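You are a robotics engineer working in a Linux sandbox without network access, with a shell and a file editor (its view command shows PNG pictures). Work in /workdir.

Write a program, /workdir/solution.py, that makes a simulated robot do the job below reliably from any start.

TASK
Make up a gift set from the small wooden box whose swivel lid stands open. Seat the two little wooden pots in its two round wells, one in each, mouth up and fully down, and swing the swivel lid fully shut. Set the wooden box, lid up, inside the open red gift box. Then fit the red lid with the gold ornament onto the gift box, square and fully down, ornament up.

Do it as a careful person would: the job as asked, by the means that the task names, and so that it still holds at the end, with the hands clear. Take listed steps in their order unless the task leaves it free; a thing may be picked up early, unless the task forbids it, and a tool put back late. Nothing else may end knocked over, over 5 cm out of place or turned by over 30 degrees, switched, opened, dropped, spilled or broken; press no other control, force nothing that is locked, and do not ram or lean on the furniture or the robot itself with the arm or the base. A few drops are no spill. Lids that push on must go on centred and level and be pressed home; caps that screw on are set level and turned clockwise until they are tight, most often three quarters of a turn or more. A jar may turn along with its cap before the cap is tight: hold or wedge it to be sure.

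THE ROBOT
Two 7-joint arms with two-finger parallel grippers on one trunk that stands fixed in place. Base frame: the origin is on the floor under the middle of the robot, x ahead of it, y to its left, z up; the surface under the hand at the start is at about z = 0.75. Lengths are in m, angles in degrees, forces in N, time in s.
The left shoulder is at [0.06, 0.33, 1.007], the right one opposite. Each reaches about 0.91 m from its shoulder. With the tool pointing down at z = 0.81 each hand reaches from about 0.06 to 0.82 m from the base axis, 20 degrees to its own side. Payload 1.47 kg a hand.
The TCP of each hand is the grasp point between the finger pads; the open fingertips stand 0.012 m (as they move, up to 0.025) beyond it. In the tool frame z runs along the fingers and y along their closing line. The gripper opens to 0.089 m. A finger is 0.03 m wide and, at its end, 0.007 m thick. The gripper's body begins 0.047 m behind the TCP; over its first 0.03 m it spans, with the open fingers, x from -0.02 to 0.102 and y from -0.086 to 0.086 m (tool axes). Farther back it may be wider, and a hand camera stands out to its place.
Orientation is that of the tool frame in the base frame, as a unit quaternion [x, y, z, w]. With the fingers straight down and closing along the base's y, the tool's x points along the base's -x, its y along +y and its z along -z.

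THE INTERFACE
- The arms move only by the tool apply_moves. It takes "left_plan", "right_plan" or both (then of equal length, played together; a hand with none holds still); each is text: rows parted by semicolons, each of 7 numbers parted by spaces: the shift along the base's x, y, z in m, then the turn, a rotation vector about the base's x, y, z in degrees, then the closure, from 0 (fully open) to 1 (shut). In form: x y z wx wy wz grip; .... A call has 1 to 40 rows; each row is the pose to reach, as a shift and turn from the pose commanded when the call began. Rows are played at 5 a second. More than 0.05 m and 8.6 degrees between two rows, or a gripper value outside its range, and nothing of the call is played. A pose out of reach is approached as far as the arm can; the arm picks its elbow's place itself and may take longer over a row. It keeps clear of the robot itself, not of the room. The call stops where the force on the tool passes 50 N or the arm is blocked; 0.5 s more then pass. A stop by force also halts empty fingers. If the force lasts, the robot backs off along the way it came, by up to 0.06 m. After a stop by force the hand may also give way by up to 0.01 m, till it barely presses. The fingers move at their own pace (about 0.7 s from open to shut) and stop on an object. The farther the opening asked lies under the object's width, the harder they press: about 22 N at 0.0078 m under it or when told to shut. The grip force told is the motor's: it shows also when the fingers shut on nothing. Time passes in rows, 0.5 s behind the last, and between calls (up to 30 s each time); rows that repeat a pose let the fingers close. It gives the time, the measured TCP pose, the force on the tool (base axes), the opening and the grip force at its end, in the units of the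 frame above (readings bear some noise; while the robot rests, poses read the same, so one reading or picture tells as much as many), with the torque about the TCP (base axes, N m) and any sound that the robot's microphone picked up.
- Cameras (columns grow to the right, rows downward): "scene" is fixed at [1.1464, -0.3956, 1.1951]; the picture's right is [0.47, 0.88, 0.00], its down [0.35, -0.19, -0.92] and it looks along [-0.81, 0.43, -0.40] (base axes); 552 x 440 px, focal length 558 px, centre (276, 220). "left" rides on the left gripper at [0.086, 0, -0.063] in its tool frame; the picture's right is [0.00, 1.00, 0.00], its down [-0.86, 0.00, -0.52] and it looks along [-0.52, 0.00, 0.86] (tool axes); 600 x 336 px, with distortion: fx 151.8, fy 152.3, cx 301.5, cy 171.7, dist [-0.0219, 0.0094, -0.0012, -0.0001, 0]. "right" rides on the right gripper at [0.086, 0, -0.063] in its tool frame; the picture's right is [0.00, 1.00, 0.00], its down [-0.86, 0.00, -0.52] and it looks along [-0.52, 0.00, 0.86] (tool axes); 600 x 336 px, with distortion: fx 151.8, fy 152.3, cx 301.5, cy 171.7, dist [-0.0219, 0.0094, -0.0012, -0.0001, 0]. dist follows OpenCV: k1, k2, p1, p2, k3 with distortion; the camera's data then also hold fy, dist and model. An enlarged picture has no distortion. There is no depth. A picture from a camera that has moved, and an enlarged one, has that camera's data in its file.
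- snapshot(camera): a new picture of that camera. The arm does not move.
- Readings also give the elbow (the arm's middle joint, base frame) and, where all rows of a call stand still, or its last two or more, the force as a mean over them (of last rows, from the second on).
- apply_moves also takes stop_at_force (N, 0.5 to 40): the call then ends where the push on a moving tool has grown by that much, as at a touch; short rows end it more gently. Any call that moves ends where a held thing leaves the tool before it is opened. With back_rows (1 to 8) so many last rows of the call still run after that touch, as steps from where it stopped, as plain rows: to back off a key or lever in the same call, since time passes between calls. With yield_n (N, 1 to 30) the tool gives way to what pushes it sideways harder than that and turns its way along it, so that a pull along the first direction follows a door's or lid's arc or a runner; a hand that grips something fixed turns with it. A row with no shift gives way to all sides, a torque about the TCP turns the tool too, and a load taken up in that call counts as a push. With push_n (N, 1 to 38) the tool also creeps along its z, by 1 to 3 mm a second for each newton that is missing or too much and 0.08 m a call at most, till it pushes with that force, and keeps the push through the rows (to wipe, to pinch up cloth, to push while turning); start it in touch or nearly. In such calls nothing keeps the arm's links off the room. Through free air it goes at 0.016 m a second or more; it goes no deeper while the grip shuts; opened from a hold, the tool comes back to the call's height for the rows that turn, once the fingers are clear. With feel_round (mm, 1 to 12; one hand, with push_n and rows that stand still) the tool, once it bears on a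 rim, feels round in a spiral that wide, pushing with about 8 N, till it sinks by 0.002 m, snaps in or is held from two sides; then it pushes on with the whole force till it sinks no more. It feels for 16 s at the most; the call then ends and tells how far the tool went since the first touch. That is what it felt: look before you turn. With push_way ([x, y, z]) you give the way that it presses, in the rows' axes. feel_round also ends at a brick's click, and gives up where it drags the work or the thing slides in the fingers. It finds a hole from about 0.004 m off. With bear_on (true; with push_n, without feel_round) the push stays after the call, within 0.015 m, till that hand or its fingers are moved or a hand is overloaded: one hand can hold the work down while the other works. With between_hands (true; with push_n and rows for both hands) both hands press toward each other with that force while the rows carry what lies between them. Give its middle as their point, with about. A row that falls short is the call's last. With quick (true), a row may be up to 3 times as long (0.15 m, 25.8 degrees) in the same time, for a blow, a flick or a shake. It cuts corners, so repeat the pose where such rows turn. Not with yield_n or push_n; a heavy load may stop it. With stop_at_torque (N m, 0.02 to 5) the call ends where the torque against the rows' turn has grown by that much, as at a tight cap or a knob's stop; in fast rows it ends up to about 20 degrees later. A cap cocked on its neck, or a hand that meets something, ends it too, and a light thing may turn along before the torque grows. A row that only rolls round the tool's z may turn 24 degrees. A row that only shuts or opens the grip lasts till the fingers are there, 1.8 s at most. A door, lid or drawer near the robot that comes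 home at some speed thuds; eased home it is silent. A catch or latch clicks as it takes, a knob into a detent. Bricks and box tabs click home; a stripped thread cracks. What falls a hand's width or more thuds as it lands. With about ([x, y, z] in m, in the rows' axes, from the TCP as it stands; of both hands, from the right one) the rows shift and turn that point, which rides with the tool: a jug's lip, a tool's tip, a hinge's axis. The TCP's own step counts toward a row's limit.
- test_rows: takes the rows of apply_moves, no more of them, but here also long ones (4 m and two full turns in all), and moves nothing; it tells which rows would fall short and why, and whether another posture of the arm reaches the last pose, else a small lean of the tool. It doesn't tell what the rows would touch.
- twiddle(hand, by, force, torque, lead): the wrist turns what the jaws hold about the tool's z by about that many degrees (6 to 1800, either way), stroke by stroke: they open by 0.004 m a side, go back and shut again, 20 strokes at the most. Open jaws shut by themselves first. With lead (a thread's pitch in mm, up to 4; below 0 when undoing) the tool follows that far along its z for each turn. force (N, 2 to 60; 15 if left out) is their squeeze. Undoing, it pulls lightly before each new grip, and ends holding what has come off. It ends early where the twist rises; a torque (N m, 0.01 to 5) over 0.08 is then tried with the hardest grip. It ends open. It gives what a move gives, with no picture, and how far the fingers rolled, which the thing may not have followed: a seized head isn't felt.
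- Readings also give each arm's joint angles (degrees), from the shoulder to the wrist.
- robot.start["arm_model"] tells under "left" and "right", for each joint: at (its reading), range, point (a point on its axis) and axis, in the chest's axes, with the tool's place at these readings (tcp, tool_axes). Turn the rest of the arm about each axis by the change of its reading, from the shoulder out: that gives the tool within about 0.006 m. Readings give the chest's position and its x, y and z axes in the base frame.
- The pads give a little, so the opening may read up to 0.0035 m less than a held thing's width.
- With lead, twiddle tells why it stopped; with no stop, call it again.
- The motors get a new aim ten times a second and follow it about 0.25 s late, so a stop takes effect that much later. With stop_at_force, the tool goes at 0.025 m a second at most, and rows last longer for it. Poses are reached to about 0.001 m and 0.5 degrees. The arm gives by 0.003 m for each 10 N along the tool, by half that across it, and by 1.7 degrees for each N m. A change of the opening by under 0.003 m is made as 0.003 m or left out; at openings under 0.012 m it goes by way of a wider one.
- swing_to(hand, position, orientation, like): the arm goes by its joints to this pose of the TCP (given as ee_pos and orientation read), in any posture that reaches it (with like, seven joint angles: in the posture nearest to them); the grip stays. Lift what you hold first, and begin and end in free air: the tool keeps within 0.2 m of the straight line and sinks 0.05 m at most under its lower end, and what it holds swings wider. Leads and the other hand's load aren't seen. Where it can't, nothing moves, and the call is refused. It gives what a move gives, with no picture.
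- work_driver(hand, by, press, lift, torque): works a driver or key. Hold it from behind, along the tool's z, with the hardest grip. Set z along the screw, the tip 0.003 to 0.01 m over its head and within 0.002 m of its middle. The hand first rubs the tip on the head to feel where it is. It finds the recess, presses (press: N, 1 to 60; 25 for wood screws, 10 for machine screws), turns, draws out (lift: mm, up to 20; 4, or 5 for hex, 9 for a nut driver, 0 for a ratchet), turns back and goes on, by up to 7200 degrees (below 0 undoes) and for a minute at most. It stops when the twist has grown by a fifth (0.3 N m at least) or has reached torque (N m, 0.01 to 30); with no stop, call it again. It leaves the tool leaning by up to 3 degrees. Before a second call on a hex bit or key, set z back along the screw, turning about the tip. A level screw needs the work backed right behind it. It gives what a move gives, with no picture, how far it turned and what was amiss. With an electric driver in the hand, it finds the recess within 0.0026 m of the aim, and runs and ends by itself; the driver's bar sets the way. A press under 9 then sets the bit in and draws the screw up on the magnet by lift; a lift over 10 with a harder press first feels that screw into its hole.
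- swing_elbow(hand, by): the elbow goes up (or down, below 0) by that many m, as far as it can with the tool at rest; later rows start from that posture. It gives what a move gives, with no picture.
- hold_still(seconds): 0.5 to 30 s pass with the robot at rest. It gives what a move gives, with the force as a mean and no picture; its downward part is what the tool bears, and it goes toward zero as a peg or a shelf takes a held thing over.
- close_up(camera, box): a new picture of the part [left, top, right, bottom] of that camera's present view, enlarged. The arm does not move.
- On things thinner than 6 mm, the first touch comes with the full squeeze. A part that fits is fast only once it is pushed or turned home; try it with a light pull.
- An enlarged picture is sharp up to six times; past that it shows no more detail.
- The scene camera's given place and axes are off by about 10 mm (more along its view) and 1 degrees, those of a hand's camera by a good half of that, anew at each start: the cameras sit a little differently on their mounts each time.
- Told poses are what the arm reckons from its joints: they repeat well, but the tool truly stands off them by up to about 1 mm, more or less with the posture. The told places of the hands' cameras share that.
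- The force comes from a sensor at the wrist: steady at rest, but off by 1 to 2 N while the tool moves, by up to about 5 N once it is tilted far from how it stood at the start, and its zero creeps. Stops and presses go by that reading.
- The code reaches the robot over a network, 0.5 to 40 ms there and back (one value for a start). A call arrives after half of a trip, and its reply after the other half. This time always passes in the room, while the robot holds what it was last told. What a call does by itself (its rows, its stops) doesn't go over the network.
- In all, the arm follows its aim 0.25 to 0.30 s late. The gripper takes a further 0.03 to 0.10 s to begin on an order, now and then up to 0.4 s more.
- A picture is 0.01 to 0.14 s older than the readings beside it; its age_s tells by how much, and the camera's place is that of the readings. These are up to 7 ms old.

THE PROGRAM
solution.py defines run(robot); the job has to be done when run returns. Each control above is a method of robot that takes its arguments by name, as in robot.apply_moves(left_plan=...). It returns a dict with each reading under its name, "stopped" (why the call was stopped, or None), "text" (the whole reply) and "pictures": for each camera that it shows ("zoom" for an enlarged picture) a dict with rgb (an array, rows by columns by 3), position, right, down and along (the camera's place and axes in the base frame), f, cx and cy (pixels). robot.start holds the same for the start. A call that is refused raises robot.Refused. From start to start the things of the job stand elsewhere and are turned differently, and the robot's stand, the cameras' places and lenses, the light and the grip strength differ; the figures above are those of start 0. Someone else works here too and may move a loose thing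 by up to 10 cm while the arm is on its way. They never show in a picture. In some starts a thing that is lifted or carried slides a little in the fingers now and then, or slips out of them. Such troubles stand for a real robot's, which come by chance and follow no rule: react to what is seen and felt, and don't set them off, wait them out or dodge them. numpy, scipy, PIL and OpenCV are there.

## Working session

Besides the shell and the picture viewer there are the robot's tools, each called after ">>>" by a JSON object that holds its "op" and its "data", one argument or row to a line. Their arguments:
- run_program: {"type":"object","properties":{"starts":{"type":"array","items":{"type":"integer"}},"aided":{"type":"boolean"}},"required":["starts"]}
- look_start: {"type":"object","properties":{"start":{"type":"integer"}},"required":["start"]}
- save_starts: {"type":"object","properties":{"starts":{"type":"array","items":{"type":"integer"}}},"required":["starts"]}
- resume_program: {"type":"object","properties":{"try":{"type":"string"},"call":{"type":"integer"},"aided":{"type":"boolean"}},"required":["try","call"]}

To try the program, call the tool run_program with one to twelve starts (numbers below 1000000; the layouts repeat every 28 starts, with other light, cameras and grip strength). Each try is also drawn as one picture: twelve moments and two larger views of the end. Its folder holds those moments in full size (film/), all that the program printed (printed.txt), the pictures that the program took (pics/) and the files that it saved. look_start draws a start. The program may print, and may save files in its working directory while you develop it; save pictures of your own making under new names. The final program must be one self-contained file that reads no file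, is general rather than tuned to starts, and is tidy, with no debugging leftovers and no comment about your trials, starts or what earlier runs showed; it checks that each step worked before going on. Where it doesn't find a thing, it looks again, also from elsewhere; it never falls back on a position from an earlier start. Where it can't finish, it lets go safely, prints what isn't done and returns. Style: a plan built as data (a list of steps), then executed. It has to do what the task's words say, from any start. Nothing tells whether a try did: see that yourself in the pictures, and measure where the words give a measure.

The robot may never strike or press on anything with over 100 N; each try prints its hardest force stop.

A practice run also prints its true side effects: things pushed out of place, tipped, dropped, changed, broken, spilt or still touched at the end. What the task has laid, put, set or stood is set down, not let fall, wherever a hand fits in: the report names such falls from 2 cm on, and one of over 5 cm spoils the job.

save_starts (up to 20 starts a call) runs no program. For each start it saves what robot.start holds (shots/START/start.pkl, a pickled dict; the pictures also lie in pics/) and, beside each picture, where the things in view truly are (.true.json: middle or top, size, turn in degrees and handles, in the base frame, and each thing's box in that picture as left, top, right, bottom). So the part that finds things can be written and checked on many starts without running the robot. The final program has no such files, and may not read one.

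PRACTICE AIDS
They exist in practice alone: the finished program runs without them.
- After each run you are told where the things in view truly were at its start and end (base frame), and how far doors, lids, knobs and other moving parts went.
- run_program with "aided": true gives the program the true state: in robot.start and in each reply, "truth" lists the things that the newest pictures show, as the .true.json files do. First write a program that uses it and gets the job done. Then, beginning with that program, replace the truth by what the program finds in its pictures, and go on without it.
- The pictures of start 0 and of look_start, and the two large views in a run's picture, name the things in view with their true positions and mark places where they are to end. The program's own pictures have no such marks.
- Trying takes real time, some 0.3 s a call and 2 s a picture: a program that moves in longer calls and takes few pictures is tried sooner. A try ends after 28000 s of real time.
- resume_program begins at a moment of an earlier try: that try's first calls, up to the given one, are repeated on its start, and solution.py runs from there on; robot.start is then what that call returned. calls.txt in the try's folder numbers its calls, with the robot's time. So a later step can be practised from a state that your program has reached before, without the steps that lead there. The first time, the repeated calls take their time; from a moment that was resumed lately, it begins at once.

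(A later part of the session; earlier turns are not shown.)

>>> {"op": "run_program", "data": {
  "starts": [89,90,91,92,93,94,95,96,97,98,99,100]
}}

```text
start 89: the program ran to its end; ended at 306 s after 180 calls; force stops 0; side effects: none; picture: runs/043_start89/film.png
truly, at the start (base frame, m): wooden pot middle [0.53, -0.279, 0.758], turned 114.0 degrees; pin end well top [0.677, -0.206, 0.752], turned -73.0 degrees; wooden pot middle [0.619, -0.366, 0.758], turned -7.0 degrees; free end well top [0.69, -0.25, 0.752], turned -73.0 degrees; swivel lid middle [0.669, -0.144, 0.78], turned to 120.0 degrees (shut 0.0, open 135.0); filled wooden box middle [0.683, -0.228, 0.763], turned -73.0 degrees; red gift box top [0.62, 0.03, 0.753], turned 90.0 degrees; red gift box lid middle [0.666, 0.224, 0.777], turned -178.0 degrees; red gift box middle [0.62, 0.03, 0.77], turned 90.0 degrees; wrapped parcel middle [0.816, -0.287, 0.868], turned 93.0 degrees; wrapped parcel middle [0.813, 0.142, 0.801], turned 89.0 degrees; wrapped parcel middle [0.81, 0.035, 0.801], turned 91.0 degrees; wrapped parcel middle [0.815, -0.288, 0.834], turned 93.0 degrees; wrapped parcel middle [0.811, 0.14, 0.767], turned 89.0 degrees; wrapped parcel middle [0.813, -0.288, 0.801], turned 92.0 degrees; wrapped parcel middle [0.806, -0.081, 0.834], turned 92.0 degrees
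truly, at the end (base frame, m): pin end well top [0.599, 0.03, 0.756], turned 0.0 degrees; free end well top [0.644, 0.03, 0.756], turned 0.0 degrees; swivel lid middle [0.622, 0.03, 0.784], turned to 0.0 degrees (shut 0.0, open 135.0); filled wooden box middle [0.622, 0.03, 0.767], turned 0.0 degrees; red gift box top [0.621, 0.03, 0.753], turned 90.0 degrees; red gift box lid middle [0.622, 0.03, 0.783], turned -90.0 degrees; cut sheet of wrapping foil middle [0.53, -0.75, 0.75], its own corners [[0.624, -0.825, 0.751], [0.616, -0.665, 0.751], [0.436, -0.675, 0.75], [0.445, -0.834, 0.75]], 100% lying open
truly, parts that move: swivel lid turns from 0 (shut) to 135 (open) degrees: 120 at the start, -0 to 120.2 on the way, 0 at the end; swivel lid turns from 0 (shut) to 135 (open) degrees: 120 at the start, 120 to 120 on the way, 120 at the end; swivel lid turns from 0 (shut) to 135 (open) degrees: 0 at the start, 0 to 0 on the way, 0 at the end; swivel lid turns from 0 (shut) to 135 (open) degrees: 120 at the start, 120 to 120 on the way, 120 at the end
seat a pot in the well by the pin: the fingers did not close on the pot
The gift set is made up.

start 90: the program ran to its end; ended at 202 s after 129 calls; force stops 0; side effects: none; picture: runs/043_start90/film.png
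truly, at the start (base frame, m): wooden pot middle [0.538, -0.164, 0.758], turned 0.0 degrees; pin end well top [0.673, -0.187, 0.752], turned 133.0 degrees; wooden pot middle [0.611, -0.322, 0.758], turned 13.0 degrees; free end well top [0.642, -0.153, 0.752], turned 133.0 degrees; swivel lid middle [0.707, -0.238, 0.78], turned to 120.0 degrees (shut 0.0, open 135.0); filled wooden box middle [0.657, -0.17, 0.763], turned 133.0 degrees; red gift box top [0.67, 0.08, 0.753], turned 90.0 degrees; red gift box lid middle [0.56, 0.307, 0.777], turned 161.0 degrees; wrapped parcel middle [0.866, -0.237, 0.868], turned 93.0 degrees; wrapped parcel middle [0.865, -0.238, 0.834], turned 93.0 degrees; wrapped parcel middle [0.863, -0.238, 0.801], turned 92.0 degrees; wrapped parcel middle [0.859, -0.134, 0.834], turned 92.0 degrees; wrapped parcel middle [0.861, -0.238, 0.767], turned 93.0 degrees; wrapped parcel middle [0.859, -0.133, 0.801], turned 91.0 degrees; wrapped parcel middle [0.857, -0.133, 0.767], turned 92.0 degrees; red gift box middle [0.67, 0.08, 0.77], turned 90.0 degrees
truly, at the end (base frame, m): pin end well top [0.678, 0.068, 0.756], turned 180.0 degrees; free end well top [0.632, 0.068, 0.756], turned 180.0 degrees; swivel lid middle [0.655, 0.068, 0.784], turned to 0.1 degrees (shut 0.0, open 135.0); filled wooden box middle [0.655, 0.068, 0.767], turned 180.0 degrees; red gift box top [0.672, 0.08, 0.753], turned 90.0 degrees; red gift box lid middle [0.672, 0.079, 0.783], turned 90.0 degrees; cut sheet of wrapping foil middle [0.58, -0.7, 0.75], its own corners [[0.674, -0.775, 0.751], [0.666, -0.615, 0.751], [0.486, -0.625, 0.75], [0.495, -0.784, 0.75]], 100% lying open
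truly, parts that move: swivel lid turns from 0 (shut) to 135 (open) degrees: 120 at the start, -0 to 120 on the way, 0.1 at the end; swivel lid turns from 0 (shut) to 135 (open) degrees: 120 at the start, 120 to 120 on the way, 120 at the end; swivel lid turns from 0 (shut) to 135 (open) degrees: 0 at the start, 0 to 0 on the way, 0 at the end
The gift set is made up.

start 91: the program ran to its end; ended at 378 s after 228 calls; force stops 0; side effects: none; picture: runs/043_start91/film.png
truly, at the start (base frame, m): wooden pot middle [0.554, -0.436, 0.758], turned -146.0 degrees; pin end well top [0.446, -0.324, 0.752], turned -1.0 degrees; wooden pot middle [0.495, -0.159, 0.758], turned -78.0 degrees; free end well top [0.492, -0.324, 0.752], turned -1.0 degrees; swivel lid middle [0.385, -0.313, 0.78], turned to 120.0 degrees (shut 0.0, open 135.0); filled wooden box middle [0.469, -0.324, 0.763], turned -1.0 degrees; red gift box top [0.62, 0.03, 0.753], turned 90.0 degrees; red gift box lid middle [0.52, 0.291, 0.777], turned 180.0 degrees; red gift box middle [0.62, 0.03, 0.77], turned 90.0 degrees; wrapped parcel middle [0.806, -0.081, 0.834], turned 92.0 degrees; wrapped parcel middle [0.81, 0.034, 0.801], turned 90.0 degrees
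truly, at the end (base frame, m): pin end well top [0.599, 0.031, 0.756], turned 0.0 degrees; free end well top [0.645, 0.031, 0.756], turned 0.0 degrees; swivel lid middle [0.622, 0.031, 0.784], turned to 0.0 degrees (shut 0.0, open 135.0); filled wooden box middle [0.622, 0.031, 0.767], turned 0.0 degrees; red gift box top [0.621, 0.03, 0.753], turned 90.0 degrees; red gift box lid middle [0.621, 0.029, 0.783], turned 90.0 degrees; cut sheet of wrapping foil middle [0.53, -0.75, 0.75], its own corners [[0.624, -0.825, 0.751], [0.616, -0.665, 0.751], [0.436, -0.675, 0.75], [0.444, -0.835, 0.75]], 100% lying open
truly, parts that move: swivel lid turns from 0 (shut) to 135 (open) degrees: 120 at the start, 0 to 120.3 on the way, 0 at the end; swivel lid turns from 0 (shut) to 135 (open) degrees: 120 at the start, 120 to 120 on the way, 120 at the end; swivel lid turns from 0 (shut) to 135 (open) degrees: 0 at the start, 0 to 0 on the way, 0 at the end
seat a pot in the other well: the pot slipped out of the fingers
fit the red lid on the gift box: the red lid slipped out of the fingers
fit the red lid on the gift box: the red lid hangs askew in the fingers
The gift set is made up.

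start 92: the program ran to its end; ended at 213 s after 130 calls; force stops 0; side effects: none; picture: runs/043_start92/film.png
truly, at the start (base frame, m): wooden pot middle [0.486, -0.28, 0.758], turned -52.0 degrees; pin end well top [0.6, -0.356, 0.752], turned 48.0 degrees; wooden pot middle [0.577, -0.087, 0.758], turned 0.0 degrees; free end well top [0.63, -0.322, 0.752], turned 48.0 degrees; swivel lid middle [0.552, -0.395, 0.78], turned to 120.0 degrees (shut 0.0, open 135.0); filled wooden box middle [0.615, -0.339, 0.763], turned 48.0 degrees; red gift box top [0.62, 0.03, 0.753], turned 90.0 degrees; red gift box lid middle [0.607, 0.4, 0.777], turned 5.0 degrees; wrapped parcel middle [0.816, -0.288, 0.868], turned 93.0 degrees; wrapped parcel middle [0.815, -0.288, 0.834], turned 93.0 degrees; wrapped parcel middle [0.813, -0.288, 0.801], turned 92.0 degrees; red gift box middle [0.62, 0.03, 0.77], turned 90.0 degrees; wrapped parcel middle [0.811, -0.288, 0.767], turned 93.0 degrees; wrapped parcel middle [0.809, -0.184, 0.834], turned 92.0 degrees; wrapped parcel middle [0.809, -0.183, 0.801], turned 91.0 degrees; wrapped parcel middle [0.87, -0.284, 0.834], turned 92.0 degrees
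truly, at the end (base frame, m): pin end well top [0.62, 0.008, 0.756], turned 90.0 degrees; free end well top [0.62, 0.053, 0.756], turned 90.0 degrees; swivel lid middle [0.62, 0.031, 0.784], turned to 0.0 degrees (shut 0.0, open 135.0); filled wooden box middle [0.62, 0.031, 0.767], turned 90.0 degrees; red gift box top [0.62, 0.03, 0.753], turned 90.0 degrees; red gift box lid middle [0.619, 0.03, 0.783], turned -90.0 degrees; cut sheet of wrapping foil middle [0.53, -0.75, 0.75], its own corners [[0.624, -0.825, 0.751], [0.616, -0.665, 0.751], [0.436, -0.675, 0.75], [0.444, -0.835, 0.75]], 100% lying open
truly, parts that move: swivel lid turns from 0 (shut) to 135 (open) degrees: 120 at the start, -0 to 120 on the way, 0 at the end; swivel lid turns from 0 (shut) to 135 (open) degrees: 120 at the start, 120 to 120 on the way, 120 at the end; swivel lid turns from 0 (shut) to 135 (open) degrees: 0 at the start, 0 to 0 on the way, 0 at the end
The gift set is made up.

start 93: the program ran to its end; ended at 207 s after 131 calls; force stops 0; side effects: none; picture: runs/043_start93/film.png
truly, at the start (base frame, m): wooden pot middle [0.565, -0.041, 0.758], turned -22.0 degrees; pin end well top [0.692, -0.3, 0.752], turned -109.0 degrees; wooden pot middle [0.49, -0.275, 0.758], turned -10.0 degrees; free end well top [0.678, -0.343, 0.752], turned -109.0 degrees; swivel lid middle [0.721, -0.245, 0.78], turned to 120.0 degrees (shut 0.0, open 135.0); filled wooden box middle [0.685, -0.322, 0.763], turned -109.0 degrees; red gift box top [0.67, 0.08, 0.753], turned 90.0 degrees; red gift box lid middle [0.574, 0.348, 0.777], turned 175.0 degrees; red gift box middle [0.67, 0.08, 0.77], turned 90.0 degrees
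truly, at the end (base frame, m): pin end well top [0.651, 0.093, 0.756], turned -90.0 degrees; free end well top [0.651, 0.047, 0.756], turned -90.0 degrees; swivel lid middle [0.651, 0.07, 0.784], turned to 0.0 degrees (shut 0.0, open 135.0); filled wooden box middle [0.651, 0.07, 0.767], turned -90.0 degrees; red gift box top [0.668, 0.08, 0.753], turned 90.0 degrees; red gift box lid middle [0.667, 0.081, 0.783], turned 90.0 degrees; cut sheet of wrapping foil middle [0.58, -0.7, 0.75], its own corners [[0.674, -0.775, 0.751], [0.666, -0.615, 0.751], [0.486, -0.625, 0.75], [0.495, -0.784, 0.75]], 100% lying open
truly, parts that move: swivel lid turns from 0 (shut) to 135 (open) degrees: 120 at the start, -0 to 120.2 on the way, 0 at the end
The gift set is made up.

start 94: the program ran to its end; ended at 330 s after 175 calls; force stops 0; side effects: none; picture: runs/043_start94/film.png
truly, at the start (base frame, m): wooden pot middle [0.539, -0.359, 0.758], turned 81.0 degrees; pin end well top [0.651, -0.219, 0.752], turned 35.0 degrees; wooden pot middle [0.514, -0.101, 0.758], turned 150.0 degrees; free end well top [0.689, -0.193, 0.752], turned 35.0 degrees; swivel lid middle [0.596, -0.246, 0.78], turned to 120.0 degrees (shut 0.0, open 135.0); filled wooden box middle [0.67, -0.206, 0.763], turned 35.0 degrees; red gift box top [0.62, 0.03, 0.753], turned 90.0 degrees; red gift box lid middle [0.509, 0.329, 0.777], turned 159.0 degrees; red gift box middle [0.62, 0.03, 0.77], turned 90.0 degrees
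truly, at the end (base frame, m): wooden pot middle [0.622, -0.032, 0.794], turned 164.0 degrees; pin end well top [0.622, -0.038, 0.787], turned 74.0 degrees; wooden pot middle [0.634, 0.008, 0.776], turned 161.0 degrees; free end well top [0.633, 0.003, 0.769], turned 74.0 degrees; swivel lid middle [0.626, -0.006, 0.803], turned to 0.9 degrees (shut 0.0, open 135.0); filled wooden box middle [0.627, -0.013, 0.788], turned 74.0 degrees; red gift box top [0.62, 0.03, 0.753], turned 90.0 degrees; red gift box lid middle [0.509, 0.329, 0.777], turned 159.0 degrees; cut sheet of wrapping foil middle [0.53, -0.75, 0.75], its own corners [[0.624, -0.825, 0.751], [0.616, -0.665, 0.751], [0.436, -0.675, 0.75], [0.445, -0.834, 0.75]], 100% lying open
truly, parts that move: swivel lid turns from 0 (shut) to 135 (open) degrees: 120 at the start, -0 to 120.4 on the way, 0.9 at the end; swivel lid turns from 0 (shut) to 135 (open) degrees: 120 at the start, 120 to 120 on the way, 120 at the end; swivel lid turns from 0 (shut) to 135 (open) degrees: 0 at the start, 0 to 0 on the way, 0 at the end; swivel lid turns from 0 (shut) to 135 (open) degrees: 120.3 at the start, 120.3 to 120.3 on the way, 120.3 at the end; swivel lid turns from 0 (shut) to 135 (open) degrees: 0.1 at the start, 0.1 to 0.1 on the way, 0.1 at the end; swivel lid turns from 0 (shut) to 135 (open) degrees: 0.9 at the start, 0.9 to 0.9 on the way, 0.9 at the end
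seat a pot in the well by the pin: the wooden box slipped out of the fingers
set the wooden box in the gift box: the wooden box slipped out of the fingers
set the wooden box in the gift box: the wooden box slipped out of the fingers
set the wooden box in the gift box: the wooden box is not where it was
set the wooden box in the gift box: the wooden box is not where it was
Not done: set the wooden box in the gift box; fit the red lid on the gift box

start 95: the program ran to its end; ended at 203 s after 129 calls; force stops 0; side effects: none; picture: runs/043_start95/film.png
truly, at the start (base frame, m): wooden pot middle [0.558, -0.329, 0.758], turned 37.0 degrees; pin end well top [0.651, -0.15, 0.752], turned 90.0 degrees; wooden pot middle [0.502, -0.295, 0.758], turned 100.0 degrees; free end well top [0.651, -0.104, 0.752], turned 90.0 degrees; swivel lid middle [0.641, -0.211, 0.78], turned to 120.0 degrees (shut 0.0, open 135.0); filled wooden box middle [0.651, -0.127, 0.763], turned 90.0 degrees; red gift box top [0.62, 0.03, 0.753], turned 90.0 degrees; red gift box lid middle [0.601, 0.258, 0.777], turned 77.0 degrees; red gift box middle [0.62, 0.03, 0.77], turned 90.0 degrees
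truly, at the end (base frame, m): pin end well top [0.62, 0.008, 0.756], turned 90.0 degrees; free end well top [0.62, 0.054, 0.756], turned 90.0 degrees; swivel lid middle [0.62, 0.031, 0.784], turned to 0.1 degrees (shut 0.0, open 135.0); filled wooden box middle [0.62, 0.031, 0.767], turned 90.0 degrees; red gift box top [0.62, 0.03, 0.753], turned 90.0 degrees; red gift box lid middle [0.621, 0.03, 0.783], turned 90.0 degrees; cut sheet of wrapping foil middle [0.53, -0.75, 0.75], its own corners [[0.624, -0.825, 0.751], [0.616, -0.665, 0.751], [0.436, -0.675, 0.75], [0.445, -0.834, 0.75]], 100% lying open
truly, parts that move: swivel lid turns from 0 (shut) to 135 (open) degrees: 120 at the start, -0 to 120 on the way, 0.1 at the end; swivel lid turns from 0 (shut) to 135 (open) degrees: 120 at the start, 120 to 120 on the way, 120 at the end; swivel lid turns from 0 (shut) to 135 (open) degrees: 0 at the start, 0 to 0 on the way, 0 at the end
The gift set is made up.

start 96: the program ran to its end; ended at 521 s after 268 calls; force stops 0; side effects: none; picture: runs/043_start96/film.png
truly, at the start (base frame, m): wooden pot middle [0.411, -0.333, 0.758], turned 20.0 degrees; pin end well top [0.558, -0.244, 0.752], turned 98.0 degrees; wooden pot middle [0.448, -0.28, 0.758], turned -6.0 degrees; free end well top [0.552, -0.199, 0.752], turned 98.0 degrees; swivel lid middle [0.557, -0.306, 0.78], turned to 120.0 degrees (shut 0.0, open 135.0); filled wooden box middle [0.555, -0.222, 0.763], turned 98.0 degrees; red gift box top [0.57, 0.08, 0.753], turned 90.0 degrees; red gift box lid middle [0.525, 0.334, 0.777], turned -13.0 degrees; red gift box middle [0.57, 0.08, 0.77], turned 90.0 degrees; wrapped parcel middle [0.766, -0.237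, 0.868], turned 93.0 degrees; wrapped parcel middle [0.765, -0.238, 0.834], turned 93.0 degrees; wrapped parcel middle [0.763, -0.238, 0.801], turned 92.0 degrees; wrapped parcel middle [0.76, 0.085, 0.801], turned 91.0 degrees; swivel lid middle [0.824, -0.48, 0.866], turned to 0.0 degrees (shut 0.0, open 135.0); wrapped parcel middle [0.756, -0.031, 0.834], turned 92.0 degrees; wrapped parcel middle [0.763, 0.192, 0.801], turned 89.0 degrees
truly, at the end (base frame, m): pin end well top [0.549, 0.079, 0.756], turned 0.0 degrees; free end well top [0.594, 0.079, 0.756], turned 0.0 degrees; swivel lid middle [0.571, 0.079, 0.784], turned to 0.0 degrees (shut 0.0, open 135.0); filled wooden box middle [0.571, 0.079, 0.767], turned 0.0 degrees; red gift box top [0.571, 0.08, 0.753], turned 90.0 degrees; red gift box lid middle [0.571, 0.08, 0.783], turned -90.0 degrees; cut sheet of wrapping foil middle [0.48, -0.7, 0.75], its own corners [[0.574, -0.775, 0.751], [0.566, -0.615, 0.751], [0.386, -0.625, 0.75], [0.395, -0.784, 0.75]], 100% lying open
truly, parts that move: swivel lid turns from 0 (shut) to 135 (open) degrees: 120 at the start, 120 to 120 on the way, 120 at the end; swivel lid turns from 0 (shut) to 135 (open) degrees: 0 at the start, 0 to 0 on the way, 0 at the end; swivel lid turns from 0 (shut) to 135 (open) degrees: 0 at the start, 0 to 0 on the way, 0 at the end; swivel lid turns from 0 (shut) to 135 (open) degrees: 120 at the start, -0 to 120 on the way, 0 at the end; swivel lid turns from 0 (shut) to 135 (open) degrees: -0 at the start, -0 to -0 on the way, -0 at the end
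seat a pot in the well by the pin: the pot does not stand mouth up on the floor of its well
fit the red lid on the gift box: the fingers did not close on the red lid
The gift set is made up.

start 97: the program ran to its end; ended at 229 s after 147 calls; force stops 0; side effects: none; picture: runs/043_start97/film.png
truly, at the start (base frame, m): wooden pot middle [0.552, -0.395, 0.758], turned 123.0 degrees; pin end well top [0.583, -0.333, 0.752], turned 2.0 degrees; wooden pot middle [0.486, -0.332, 0.758], turned -29.0 degrees; free end well top [0.629, -0.332, 0.752], turned 2.0 degrees; swivel lid middle [0.522, -0.325, 0.78], turned to 120.0 degrees (shut 0.0, open 135.0); filled wooden box middle [0.606, -0.333, 0.763], turned 2.0 degrees; red gift box top [0.57, -0.02, 0.753], turned 90.0 degrees; red gift box lid middle [0.541, 0.245, 0.777], turned 127.0 degrees; red gift box middle [0.57, -0.02, 0.77], turned 90.0 degrees; wrapped parcel middle [0.76, -0.015, 0.801], turned 91.0 degrees; wrapped parcel middle [0.763, 0.092, 0.801], turned 89.0 degrees; wrapped parcel middle [0.756, -0.131, 0.834], turned 92.0 degrees; wrapped parcel middle [0.76, -0.017, 0.767], turned 90.0 degrees; wrapped parcel middle [0.756, -0.13, 0.801], turned 92.0 degrees; wrapped parcel middle [0.766, -0.337, 0.868], turned 93.0 degrees; wrapped parcel middle [0.761, 0.09, 0.767], turned 89.0 degrees
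truly, at the end (base frame, m): pin end well top [0.549, -0.02, 0.756], turned 0.0 degrees; free end well top [0.594, -0.02, 0.756], turned 0.0 degrees; swivel lid middle [0.571, -0.02, 0.784], turned to 0.0 degrees (shut 0.0, open 135.0); filled wooden box middle [0.571, -0.02, 0.767], turned 0.0 degrees; red gift box top [0.57, -0.02, 0.753], turned 90.0 degrees; red gift box lid middle [0.57, -0.02, 0.783], turned 90.0 degrees; cut sheet of wrapping foil middle [0.48, -0.8, 0.75], its own corners [[0.574, -0.875, 0.751], [0.566, -0.715, 0.751], [0.386, -0.725, 0.75], [0.395, -0.884, 0.75]], 100% lying open
truly, parts that move: swivel lid turns from 0 (shut) to 135 (open) degrees: 120 at the start, -0 to 120.4 on the way, 0 at the end; swivel lid turns from 0 (shut) to 135 (open) degrees: 120 at the start, 120 to 120 on the way, 120 at the end; swivel lid turns from 0 (shut) to 135 (open) degrees: 0 at the start, 0 to 0 on the way, 0 at the end
The gift set is made up.

start 98: the program ran to its end; ended at 208 s after 132 calls; force stops 0; side effects: none; picture: runs/043_start98/film.png
truly, at the start (base frame, m): wooden pot middle [0.537, -0.47, 0.758], turned 12.0 degrees; pin end well top [0.453, -0.208, 0.752], turned 83.0 degrees; wooden pot middle [0.45, -0.009, 0.758], turned -19.0 degrees; free end well top [0.459, -0.163, 0.752], turned 83.0 degrees; swivel lid middle [0.436, -0.268, 0.78], turned to 120.0 degrees (shut 0.0, open 135.0); filled wooden box middle [0.456, -0.186, 0.763], turned 83.0 degrees; red gift box top [0.62, -0.02, 0.753], turned 90.0 degrees; red gift box lid middle [0.51, 0.312, 0.777], turned -15.0 degrees; red gift box middle [0.62, -0.02, 0.77], turned 90.0 degrees; wrapped parcel middle [0.813, 0.092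, 0.801], turned 89.0 degrees; wrapped parcel middle [0.81, -0.015, 0.801], turned 91.0 degrees; wrapped parcel middle [0.811, 0.09, 0.767], turned 89.0 degrees; wrapped parcel middle [0.816, -0.337, 0.868], turned 93.0 degrees; wrapped parcel middle [0.81, -0.234, 0.834], turned 92.0 degrees
truly, at the end (base frame, m): pin end well top [0.619, -0.042, 0.756], turned 91.0 degrees; free end well top [0.619, 0.004, 0.756], turned 91.0 degrees; swivel lid middle [0.619, -0.019, 0.784], turned to 0.0 degrees (shut 0.0, open 135.0); filled wooden box middle [0.619, -0.019, 0.767], turned 91.0 degrees; red gift box top [0.62, -0.02, 0.753], turned 90.0 degrees; red gift box lid middle [0.62, -0.02, 0.783], turned -90.0 degrees; cut sheet of wrapping foil middle [0.53, -0.8, 0.75], its own corners [[0.624, -0.875, 0.751], [0.616, -0.715, 0.751], [0.436, -0.725, 0.75], [0.445, -0.884, 0.75]], 100% lying open
truly, parts that move: swivel lid turns from 0 (shut) to 135 (open) degrees: 120 at the start, 0 to 120 on the way, 0 at the end; swivel lid turns from 0 (shut) to 135 (open) degrees: 120 at the start, 120 to 120 on the way, 120 at the end; swivel lid turns from 0 (shut) to 135 (open) degrees: 0 at the start, 0 to 0 on the way, 0 at the end
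The gift set is made up.

start 99: the program ran to its end; ended at 209 s after 133 calls; force stops 0; side effects: none; picture: runs/043_start99/film.png
truly, at the start (base frame, m): wooden pot middle [0.661, -0.486, 0.758], turned -163.0 degrees; pin end well top [0.61, -0.204, 0.752], turned 92.0 degrees; wooden pot middle [0.523, -0.335, 0.758], turned 135.0 degrees; free end well top [0.608, -0.158, 0.752], turned 92.0 degrees; swivel lid middle [0.602, -0.265, 0.78], turned to 120.0 degrees (shut 0.0, open 135.0); filled wooden box middle [0.609, -0.181, 0.763], turned 92.0 degrees; red gift box top [0.67, -0.02, 0.753], turned 90.0 degrees; red gift box lid middle [0.605, 0.239, 0.777], turned -125.0 degrees; red gift box middle [0.67, -0.02, 0.77], turned 90.0 degrees
truly, at the end (base frame, m): pin end well top [0.67, -0.042, 0.756], turned 90.0 degrees; free end well top [0.67, 0.003, 0.756], turned 90.0 degrees; swivel lid middle [0.67, -0.019, 0.784], turned to 0.0 degrees (shut 0.0, open 135.0); filled wooden box middle [0.67, -0.019, 0.767], turned 90.0 degrees; red gift box top [0.67, -0.02, 0.753], turned 90.0 degrees; red gift box lid middle [0.671, -0.02, 0.783], turned -90.0 degrees
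truly, parts that move: swivel lid turns from 0 (shut) to 135 (open) degrees: 120 at the start, -0 to 120 on the way, 0 at the end; swivel lid turns from 0 (shut) to 135 (open) degrees: 120 at the start, 120 to 120 on the way, 120 at the end; swivel lid turns from 0 (shut) to 135 (open) degrees: 0 at the start, 0 to 0 on the way, 0 at the end; swivel lid turns from 0 (shut) to 135 (open) degrees: 0 at the start, 0 to 0 on the way, 0 at the end; swivel lid turns from 0 (shut) to 135 (open) degrees: 0 at the start, 0 to 0 on the way, 0 at the end
The gift set is made up.

start 100: the program ran to its end; ended at 206 s after 131 calls; force stops 0; side effects: none; picture: runs/043_start100/film.png
truly, at the start (base frame, m): wooden pot middle [0.655, -0.479, 0.758], turned -166.0 degrees; pin end well top [0.52, -0.351, 0.752], turned -23.0 degrees; wooden pot middle [0.659, -0.291, 0.758], turned 111.0 degrees; free end well top [0.562, -0.369, 0.752], turned -23.0 degrees; swivel lid middle [0.468, -0.318, 0.78], turned to 120.0 degrees (shut 0.0, open 135.0); filled wooden box middle [0.541, -0.36, 0.763], turned -23.0 degrees; red gift box top [0.62, -0.02, 0.753], turned 90.0 degrees; red gift box lid middle [0.578, 0.237, 0.777], turned 78.0 degrees; red gift box middle [0.62, -0.02, 0.77], turned 90.0 degrees; wrapped parcel middle [0.81, -0.015, 0.801], turned 91.0 degrees; wrapped parcel middle [0.813, 0.092, 0.801], turned 89.0 degrees; wrapped parcel middle [0.811, 0.09, 0.767], turned 89.0 degrees; wrapped parcel middle [0.806, -0.131, 0.834], turned 92.0 degrees; wrapped parcel middle [0.81, -0.017, 0.767], turned 90.0 degrees; wrapped parcel middle [0.806, -0.13, 0.801], turned 92.0 degrees; wrapped parcel middle [0.816, -0.337, 0.868],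 turned 93.0 degrees
truly, at the end (base frame, m): pin end well top [0.598, -0.02, 0.756], turned 1.0 degrees; free end well top [0.643, -0.019, 0.756], turned 1.0 degrees; swivel lid middle [0.621, -0.02, 0.784], turned to 0.0 degrees (shut 0.0, open 135.0); filled wooden box middle [0.621, -0.02, 0.767], turned 1.0 degrees; red gift box top [0.62, -0.02, 0.753], turned 90.0 degrees; red gift box lid middle [0.621, -0.02, 0.783], turned 90.0 degrees; cut sheet of wrapping foil middle [0.53, -0.8, 0.75], its own corners [[0.624, -0.875, 0.751], [0.616, -0.715, 0.751], [0.436, -0.725, 0.75], [0.445, -0.884, 0.75]], 100% lying open
truly, parts that move: swivel lid turns from 0 (shut) to 135 (open) degrees: 120 at the start, -0 to 120 on the way, 0 at the end; swivel lid turns from 0 (shut) to 135 (open) degrees: 120 at the start, 120 to 120 on the way, 120 at the end; swivel lid turns from 0 (shut) to 135 (open) degrees: 0 at the start, 0 to 0 on the way, 0 at the end; swivel lid turns from 0 (shut) to 135 (open) degrees: 0 at the start, 0 to 0 on the way, 0 at the end; swivel lid turns from 0 (shut) to 135 (open) degrees: 0 at the start, 0 to 0 on the way, 0 at the end
The gift set is made up.
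```

```bash
cd /workdir; pkill -f mock.py; ls; ls runs 2>/dev/null | tail -15; cmp solution.py /tmp/final_candidate.py && echo same; wc -l dev/p*.py; tail -5 /tmp/mock2.txt
```

```text
dev
pics
runs
shots
solution.py
start0
042_start86
042_start87
042_start88
043_start100
043_start89
043_start90
043_start91
043_start92
043_start93
043_start94
043_start95
043_start96
043_start97
043_start98
043_start99
same
  158 dev/p1_head.py
  333 dev/p2_vision.py
  205 dev/p3_search.py
  188 dev/p4_arm.py
  377 dev/p5_bench.py
  565 dev/p6_task.py
   71 dev/p7_plan.py
   78 dev/p9_debug.py
 1975 total
move:0 26 clean of 28 
29 ok ['42 moved 0', '44 HIT 0'] ['the fingers met something on their way down']
41 ok ['25 moved 0', '90 out of reach'] ['the right hand cannot get at the pot', 'the left hand fell short of its aim']

move:cover 28 clean of 28 
```

```bash
cd /workdir; cat dev/p1_head.py dev/p2_vision.py
```

```text
"""Makes up a gift set: two pots into the wooden box, its swivel lid shut, the
wooden box into the red gift box, and the red lid on top.

The hand cameras are calibrated on the gift box, and each thing is located by
fitting its outline to the edges in a picture just before it is handled.
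Lengths are in m, angles in degrees, forces in N.
"""
from collections import Counter, namedtuple
from contextlib import suppress
from functools import lru_cache, partial
from itertools import islice, product

import cv2
import numpy as np
from scipy.spatial.transform import Rotation

# ---------------------------------------------------------------- the things
TABLE = 0.75
STOCK_HEIGHT = 0.17                             # parcels and bins at the back of the table
POT_RADIUS, POT_HEIGHT, POT_BULGE, POT_MOUTH = 0.0166, 0.017, 0.0077, 0.0097
CASE = np.array([0.099, 0.048, 0.026])          # the wooden box without its lid
SWIVEL = np.array([0.099, 0.048, 0.0067])       # its swivel lid
PIN = np.array([-0.0450, -0.0193])              # the lid's pin, from the box's middle
WELLS, WELL_RADIUS, WELL_FLOOR = (-0.0228, 0.0228), 0.019, 0.0025
GIFT = np.array([0.165, 0.157, 0.040])          # the red gift box
GIFT_WALL, GIFT_FLOOR = 0.003, 0.004
COVER = np.array([0.173, 0.165, 0.0383])        # the red lid
COVER_SHEET, KNOB_WIDTH = 0.004, 0.024

# ----------------------------------------------------------------- the robot
OPENING = 0.0888
SHOULDER = {"left": np.array([0.06, 0.33, 1.007]), "right": np.array([0.06, -0.33, 1.007])}
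SIDE = {"left": 1, "right": -1}
ARM_LENGTH, WRIST_BACK, WRIST_UP = 0.645, 0.076, 0.247
UP = np.array([0.0, 0.0, 1.0])


class Trouble(Exception):
    """A step did not go as it should have."""


class NoWay(Trouble):
    """This hand cannot get at a thing, though the other one may."""


# ------------------------------------------------------------------ geometry
def wrap(angle, period=360.0):
    return (angle + period / 2) % period - period / 2


def heading(angle):
    return np.array([np.cos(np.radians(angle)), np.sin(np.radians(angle))])


def about_z(angle):
    c, s = heading(angle)
    return np.array([[c, -s, 0.0], [s, c, 0.0], [0.0, 0.0, 1.0]])


def turn(vector):
    return cv2.Rodrigues(np.radians(np.asarray(vector, float)))[0]


def turn_vector(matrix):
    return Rotation.from_matrix(matrix).as_rotvec(degrees=True)


def yaw_of(axes):
    """The turn about the vertical of a thing or of a downward tool."""
    return np.degrees(np.arctan2(-axes[0, 1], axes[1, 1]))


def downward(yaw, lean=0.0):
    """Tool axes with the fingers down, closing along y at yaw 0; a lean raises the camera."""
    return about_z(yaw) @ turn([0, 180 + lean, 0])


def unit(vectors):
    return vectors / np.maximum(np.linalg.norm(vectors, axis=-1, keepdims=True), 1e-12)


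def distance(a, b):
    return float(np.hypot(a[0] - b[0], a[1] - b[1]))


def above(place, height):
    return np.array([place[0], place[1], height])


def circle(count):
    angles = np.arange(count) * 2 * np.pi / count
    return np.stack([np.cos(angles), np.sin(angles), 0 * angles], 1)


def fingertip(width):
    """How far the fingertips stand beyond the TCP: they swing on links."""
    return np.sqrt(0.055 ** 2 - (0.0355 - (OPENING - width) / 2) ** 2) - 0.030


class Block(namedtuple("Block", "centre axes half")):
    """A cuboid."""

    def local(self, points):
        return (points - self.centre) @ self.axes

    def world(self, points):
        return self.centre + np.asarray(points) @ self.axes.T

    def grown(self, by):
        return self._replace(half=self.half + by)

    def gap(self, points):
        """Signed distance of points from the surface."""
        excess = np.abs(self.local(points)) - self.half
        return np.linalg.norm(np.maximum(excess, 0), axis=-1) + np.minimum(excess.max(-1), 0)

    def hides(self, eye, points):
        start = self.local(eye)
        way = self.local(points) - start + 1e-12
        a, b = (-self.half - start) / way, (self.half - start) / way
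        enter, leave = np.minimum(a, b).max(-1), np.maximum(a, b).min(-1)
        return (enter < leave) & (enter < 1) & (leave > 0)

    def skin(self, pitch):
        """Points spread over the surface."""
        ticks = [np.linspace(-1, 1, int(2 * h / pitch) + 2) for h in self.half]
        grid = np.stack(np.meshgrid(*ticks), -1).reshape(-1, 3)
        return self.world(grid[np.abs(grid).max(1) == 1] * self.half)


def hand_blocks(position, axes, width):
    """The gripper as cuboids: pads, fingers and links, then its body and camera."""
    tip, half = fingertip(width), width / 2
    finger = [((-0.015, half, tip - 0.042), (0.015, half + 0.007, tip)),
              ((-0.011, half, tip - 0.065), (0.011, half + 0.017, tip - 0.013)),
              ((-0.018, half, -0.070), (0.018, half + 0.045, tip - 0.055))]
    spans = [np.array(span) * (1, side, 1) for span in finger for side in (1, -1)]
    spans += [np.array([(-0.040, -0.062, -0.160), (0.040, 0.062, -0.052)]),
              np.array([(-0.062, -0.025, -0.150), (-0.040, 0.025, -0.080)]),
              np.array([(0.070, -0.025, -0.100), (0.112, 0.025, -0.047)])]
    return [Block(position + axes @ s.mean(0), axes, np.abs(s[1] - s[0]) / 2) for s in spans]


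@lru_cache(maxsize=None)
def hand_skin(width):
    """Points on the gripper, in its tool frame."""
    blocks = hand_blocks(np.zeros(3), np.eye(3), width)
    return np.vstack([block.skin(0.008 if i < 4 else 0.03) for i, block in enumerate(blocks)])


def skin(blocks, pitch=0.012):
    return np.vstack([block.skin(pitch) for block in blocks])


def clearance(points, blocks):
    return min(block.gap(points).min() for block in blocks)


# ------------------------------------------------------------------ pictures
class View:
    """A picture from a hand camera, with the correction of that camera's mount."""

    def __init__(self, picture, mount, screens=()):
        self.picture, self.mount, self.screens = picture, mount, list(screens)
        self.rgb = cv2.GaussianBlur(np.asarray(picture["rgb"], np.float32), (0, 0), 0.8)
        self.eye, self.axes = self.pose(mount)

    def pose(self, mount):
        axes = np.stack([self.picture[k] for k in ("right", "down", "along")], 1)
        return self.picture["position"] + axes @ mount[:3], axes @ turn(mount[3:])

    def project(self, points, mount=None):
        eye, axes = (self.eye, self.axes) if mount is None else self.pose(mount)
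        lens, seen = self.picture, (points - eye) @ axes
        depth = np.maximum(seen[..., 2], 1e-3)
        x, y = seen[..., 0] / depth, seen[..., 1] / depth
        if "dist" in lens:
            k1, k2, p1, p2, k3 = lens["dist"]
            r = np.minimum(x * x + y * y, 9.0)
            gain = 1 + r * (k1 + r * (k2 + r * k3))
            x, y = (x * gain + 2 * p1 * x * y + p2 * (r + 2 * x * x),
                    y * gain + p1 * (r + 2 * y * y) + 2 * p2 * x * y)
        return np.stack([lens["cx"] + lens["f"] * x,
                         lens["cy"] + lens.get("fy", lens["f"]) * y], -1) - 0.5

    def scale(self, points):
        """Pixels to a metre at these points."""
        return self.picture["f"] / np.maximum((points - self.eye) @ self.axes[:, 2], 0.02)

    def shows(self, points, screens=()):
        pixels = self.project(points)
        shown = np.all((pixels > 2) & (pixels < np.array(self.rgb.shape[1::-1]) - 3), -1)
        for block in [*self.screens, *screens]:
            shown &= ~block.hides(self.eye, points)
        return shown

    def sample(self, pixels):
        where = np.clip(pixels, -1, 2000).astype(np.float32).reshape(len(pixels), -1, 2)
        colours = cv2.remap(self.rgb, where, None, cv2.INTER_LINEAR,
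                            borderMode=cv2.BORDER_REPLICATE)
        return colours.reshape(*pixels.shape[:-1], 3)

    def colours(self, points, screens=()):
        """The colours at those of the points that are in sight."""
        return self.sample(self.project(points))[self.shows(points, screens)]


def is_red(rgb):
    return (rgb[..., 0] > 2.2 * rgb[..., 1] + 12) & (rgb[..., 2] > 0.7 * rgb[..., 1] - 4)


def is_blue(rgb):
    return rgb[..., 2] > 1.7 * rgb[..., 0] + 25


# Colour mixes in which a thing is brighter than what lies round it.
WOOD_TONES = np.array([[0.5, 0.5, 0.0], [0.0, 1.5, -1.5]])
RED_TONES = np.array([[1.0, -1.0, 0.0]])


# -------------------------------------------------------------------- shapes
# Points on a thing's edges, each edge's direction, the way from its bright side
# to its dark one, and how much it counts (0 where it cannot be seen).
Outline = namedtuple("Outline", "points along outward weight")
FAINT = 0.03


def joined(*outlines):
    return Outline(*(np.concatenate(part) for part in zip(*outlines)))


def screened(outline, block, eye):
    return outline._replace(weight=outline.weight * ~block.hides(eye, outline.points))


def _cube_edges():
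    rows = []
    for axis, count in ((0, 36), (1, 24), (2, 4)):
        along, one, other = np.roll(np.eye(3), -axis, 0)
        for a, b, t in product((1, -1), (1, -1), np.linspace(-1, 1, count + 2)[1:-1]):
            rows.append((a * one + b * other + t * along, along, a * one, b * other))
    return np.array(rows).transpose(1, 0, 2)


CUBE_EDGES = _cube_edges()
ON_TOP = CUBE_EDGES[0, :, 2] == 1


def block_outline(block, eye, screen=None):
    """The silhouette of a cuboid; its lower edges lie in shade and are faint."""
    spots, along, one, other = CUBE_EDGES
    sight = block.local(eye) - spots * block.half
    shown = ((sight * one).sum(1) > 0) != ((sight * other).sum(1) > 0)
    points = block.world(spots * block.half)
    if screen is not None:
        shown &= ~screen.hides(eye, eye + 2 * (points - eye))
    return Outline(points, along @ block.axes.T, (one + other) @ block.axes.T,
                   shown * np.where(ON_TOP, 1.0, FAINT))


def top_outline(block):
    spots, along, one, other = CUBE_EDGES[:, ON_TOP]
    return Outline(block.world(spots * block.half), along @ block.axes.T,
                   ((one + other) * (1, 1, 0)) @ block.axes.T, np.ones(len(spots)))


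def hole_outline(centre, radius, count, axes=np.eye(3)):
    ring = circle(count) @ axes.T
    return Outline(centre + radius * ring, np.cross(axes[:, 2], ring), -ring, np.ones(count))


def top_edges(size):
    """Points and outward normals round the top of a cuboid of that size."""
    spots, _, one, other = CUBE_EDGES
    return (spots * size / 2)[ON_TOP, :2], (one + other)[ON_TOP, :2]


class Pot:
    """A pot's silhouette; its pose is x, y and z of its middle, and its mouth's yaw and tilt."""
    tones, slack, steps = WOOD_TONES, 0.0006, np.array([1e-3] * 3 + [4.0] * 2)

    @staticmethod
    def standing(place, foot, yaw=0.0, tilt=0.0):
        height = POT_RADIUS if tilt == 90 else POT_HEIGHT / 2
        return np.array([*place[:2], foot + height, yaw, tilt])

    @staticmethod
    def foot(pose):
        return pose[2] - Pot.standing(pose, 0.0, *pose[3:])[2]

    @staticmethod
    def flipped(pose):
        return np.array([*pose[:3], pose[3] + 180, 180 - pose[4]])

    @staticmethod
    def axes(pose):
        return about_z(pose[3]) @ turn([0, pose[4], 0])

    @staticmethod
    def blocks(pose):
        half = np.array([0.94 * POT_RADIUS, 0.42 * POT_RADIUS, POT_HEIGHT / 2])
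        return [Block(pose[:3], Pot.axes(pose) @ about_z(yaw), half) for yaw in (0, 45, 90, 135)]

    @staticmethod
    def outline(pose, eye):
        sight, axes = unit(pose[:3] - eye), Pot.axes(pose)
        across = unit(np.cross(sight, [1.0, 0.0, 0.01]))
        ring = circle(48) @ np.stack([across, np.cross(sight, across), sight])
        normal = unit(ring - sight * 0.9 * POT_RADIUS / np.linalg.norm(pose[:3] - eye)) @ axes
        bulge = np.array([POT_BULGE, POT_BULGE, POT_HEIGHT / 2])
        points = (POT_RADIUS - POT_BULGE) * unit(normal * (1, 1, 0)) + bulge * unit(normal * bulge)
        return Outline(pose[:3] + points @ axes.T, np.cross(sight, ring), ring, np.ones(48))


class Mouth(Pot):
    """The mouth of a pot."""

    @staticmethod
    def outline(pose, eye):
        axes = Pot.axes(pose)
        edge = hole_outline(pose[:3] + axes[:, 2] * (POT_HEIGHT / 2 - 0.0005), POT_MOUTH, 32, axes)
        return edge._replace(weight=edge.weight * (unit(eye - pose[:3]) @ axes[:, 2] > 0.25))


class WholePot(Pot):
    """A pot with its mouth, against any background."""
    tones = np.vstack([WOOD_TONES, -WOOD_TONES])

    @staticmethod
    def outline(pose, eye):
        return joined(Pot.outline(pose, eye), Mouth.outline(pose, eye))


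class Case:
    """The wooden box; its pose is x, y and z of its foot, its yaw and the lid's angle."""
    tones, slack, steps = WOOD_TONES, 0.0006, np.array([1e-3] * 3 + [1.0] * 2)

    @staticmethod
    def pin(pose):
        return pose[:2] + about_z(pose[3])[:2, :2] @ PIN

    @staticmethod
    def under_lid(place, foot, yaw, angle):
        """The pose in which the lid, open by that angle, has this place and yaw."""
        arms = (about_z(yaw) - about_z(yaw - angle))[:2, :2] @ PIN
        return np.array([*(place[:2] + arms), foot, yaw - angle, angle])

    @staticmethod
    def well(pose, index):
        return np.array([*(pose[:2] + WELLS[index] * heading(pose[3])), pose[2] + CASE[2]])

    @staticmethod
    def wells(pose):
        return [hole_outline(Case.well(pose, index), WELL_RADIUS, 40) for index in (0, 1)]

    @staticmethod
    def blocks(pose):
        lid_axes = about_z(pose[3] + pose[4])
        lid_centre = [*(Case.pin(pose) - lid_axes[:2, :2] @ PIN), pose[2] + CASE[2] + SWIVEL[2] / 2]
        return [Block(pose[:3] + UP * CASE[2] / 2, about_z(pose[3]), CASE / 2),
                Block(np.array(lid_centre), lid_axes, SWIVEL / 2)]

    @staticmethod
    def outline(pose, eye):
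        body, lid = Case.blocks(pose)
        wells = screened(joined(*Case.wells(pose)), lid.grown(0.001), eye)
        return joined(block_outline(body, eye, lid.grown(-0.0002)),
                      block_outline(lid, eye, body.grown(-0.0002)), wells)


class BoxedCase(Case):
    """The wooden box in the gift box: only its top stands out, bluer than the lining."""
    tones, slack = np.array([[0.0, 0.0, 1.0]]), 0.001

    @staticmethod
    def outline(pose, eye):
        body, lid = Case.blocks(pose)
        below = joined(top_outline(body), *Case.wells(pose))
        return joined(top_outline(lid), screened(below, lid.grown(0.003), eye))


class Gift:
    """The gift box; its pose is x, y and z of its top, its yaw and its tilts about x and y."""
    size, tones, slack, steps = GIFT, RED_TONES, 0.0012, np.array([1e-3] * 3 + [0.5] * 3)

    @classmethod
    def blocks(cls, pose):
        axes = turn([pose[4], pose[5], 0]) @ about_z(pose[3])
        return [Block(pose[:3] - axes[:, 2] * cls.size[2] / 2, axes, cls.size / 2)]

    @classmethod
    def outline(cls, pose, eye):
        """The silhouette less its foot in the shade, and the near rim's inner edge."""
        edge = block_outline(cls.blocks(pose)[0], eye)
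        near = (ON_TOP & (edge.weight == 0))[:, None]
        inward = -edge.outward * (1, 1, 0)
        return Outline(edge.points + near * GIFT_WALL * inward + np.outer(~ON_TOP, UP * 0.003),
                       edge.along, np.where(near, inward, edge.outward),
                       np.maximum(edge.weight, FAINT * ON_TOP))


class Cover(Gift):
    """The red lid, by the edges of its top."""
    size, slack = COVER, 0.0006

    @classmethod
    def outline(cls, pose, eye):
        return top_outline(cls.blocks(pose)[0])


NAMES = {Pot: "pot", Case: "wooden box", Gift: "gift box", Cover: "red lid"}


# ------------------------------------------------------------------- fitting
# share: of the edge points in sight, those that the picture bears out; count: their number.
# Of the faint ones, no more than half are expected and counted.
Fit = namedtuple("Fit", "pose share count mount")
Match = namedtuple("Match", "index pixels normals weight faint sought")


def match_edges(view, shape, pose, reach, screens):
    """Seeks each edge point of the shape across its edge, up to reach away."""
    edge = shape.outline(pose, view.eye)
    index = np.flatnonzero((edge.weight > 0) & view.shows(edge.points, screens))
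    if not len(index):
        return Match(index, np.zeros((0, 2)), np.zeros((0, 2)), np.zeros(0), index, np.zeros(2))
    faint = (edge.weight[index] < 1).astype(int)
    points = edge.points[index]
    pixels = view.project(points)
    along = unit(view.project(points + 1e-4 * edge.along[index]) - pixels)
    normals = along[:, ::-1] * (1, -1)
    outward = view.project(points + 1e-4 * edge.outward[index]) - pixels
    normals *= np.sign((normals * outward).sum(1, keepdims=True))
    span = np.maximum(reach * view.scale(points), 2.5)[:, None]
    offsets = np.arange(-np.ceil(span.max()) - 2, np.ceil(span.max()) + 3)
    line = pixels[:, None] + offsets[:, None] * normals[:, None]
    tone = sum(view.sample(line + k * along[:, None]) for k in (-1.5, 0, 1.5)) / 3 @ shape.tones.T
    fall, offsets = (tone[:, :-2] - tone[:, 2:]).max(2) / 2, offsets[2:-2]
    before, here, after = fall[:, :-2], fall[:, 1:-1], fall[:, 2:]
    peak = (here >= before) & (here > after) & (here > 2.0) & (np.abs(offsets) <= span)
    merit = peak * np.sqrt(np.abs(here)) * np.exp(-0.7 * (offsets / span) ** 2)
    best = np.arange(len(index)), merit.argmax(1)
    bend = np.minimum(before[best] - 2 * here[best] + after[best], -1e-6)
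    shift = offsets[best[1]] + 0.5 * (before[best] - after[best]) / bend
    found = peak[best]
    return Match(index[found], (pixels + shift[:, None] * normals)[found], normals[found],
                 (edge.weight[index] * np.minimum(here[best] / 10, 1))[found],
                 faint[found], np.bincount(faint, minlength=2))


def fit(views, shape, pose, free, reach=0.004, screens=(), pinned=(0, 0, 0), calibrate=False):
    """Fits the free parts of a pose, and on demand the camera's mount, to the pictures.

    The thing is not shifted along the pinned direction.
    """
    size = len(pose)
    state = np.concatenate([pose, views[0].mount])
    free = [*free, *(range(size, size + 6) if calibrate else ())]
    steps = np.diag([*shape.steps, *[1e-3] * 3, *[0.2] * 3])[free]
    steps[:, :3] -= np.outer(steps[:, :3] @ pinned, pinned)

    def misses(state):
        return np.concatenate([
            ((view.project(shape.outline(state[:size], view.eye).points[m.index], state[size:])
              - m.pixels) * m.normals).sum(1) for view, m in zip(views, matches)])

    for span in np.geomspace(reach, 0.0012, 3 + int(reach / 0.003)):
        for view in views:
            view.eye, view.axes = view.pose(state[size:])
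        matches = [match_edges(view, shape, state[:size], span, screens) for view in views]
        weight = np.concatenate([m.weight for m in matches])
        if len(weight) < 8:
            return Fit(np.array(pose), 0.0, 0, views[0].mount)
        scale = np.mean([view.scale(state[:3]) for view in views])
        miss = misses(state)
        slope = np.stack([(misses(state + 0.1 * step) - miss) / 0.1 for step in steps], 1)
        change = np.zeros(len(free))
        for spread in np.geomspace(0.6, 0.2, 6) * max(span * scale, 3.0):
            trust = weight / (1 + ((miss + slope @ change) / spread) ** 2) ** 2
            change = -np.linalg.solve((slope.T * trust) @ slope + 0.01 * np.eye(len(free)),
                                      (slope.T * trust) @ miss)
        state = state + change @ steps
    scales = np.concatenate([view.scale(shape.outline(state[:size], view.eye).points[m.index])
                             for view, m in zip(views, matches)])
    close = np.abs(misses(state)) < np.maximum(0.9, shape.slack * np.maximum(scales, scale))
    borne_out = np.bincount(np.concatenate([m.faint for m in matches])[close], minlength=2)
    expected = sum(m.sought for m in matches) * (1, 0.5)
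    count = np.minimum(borne_out, expected).sum()
    return Fit(state[:size], count / expected.sum(), count, state[size:])
```

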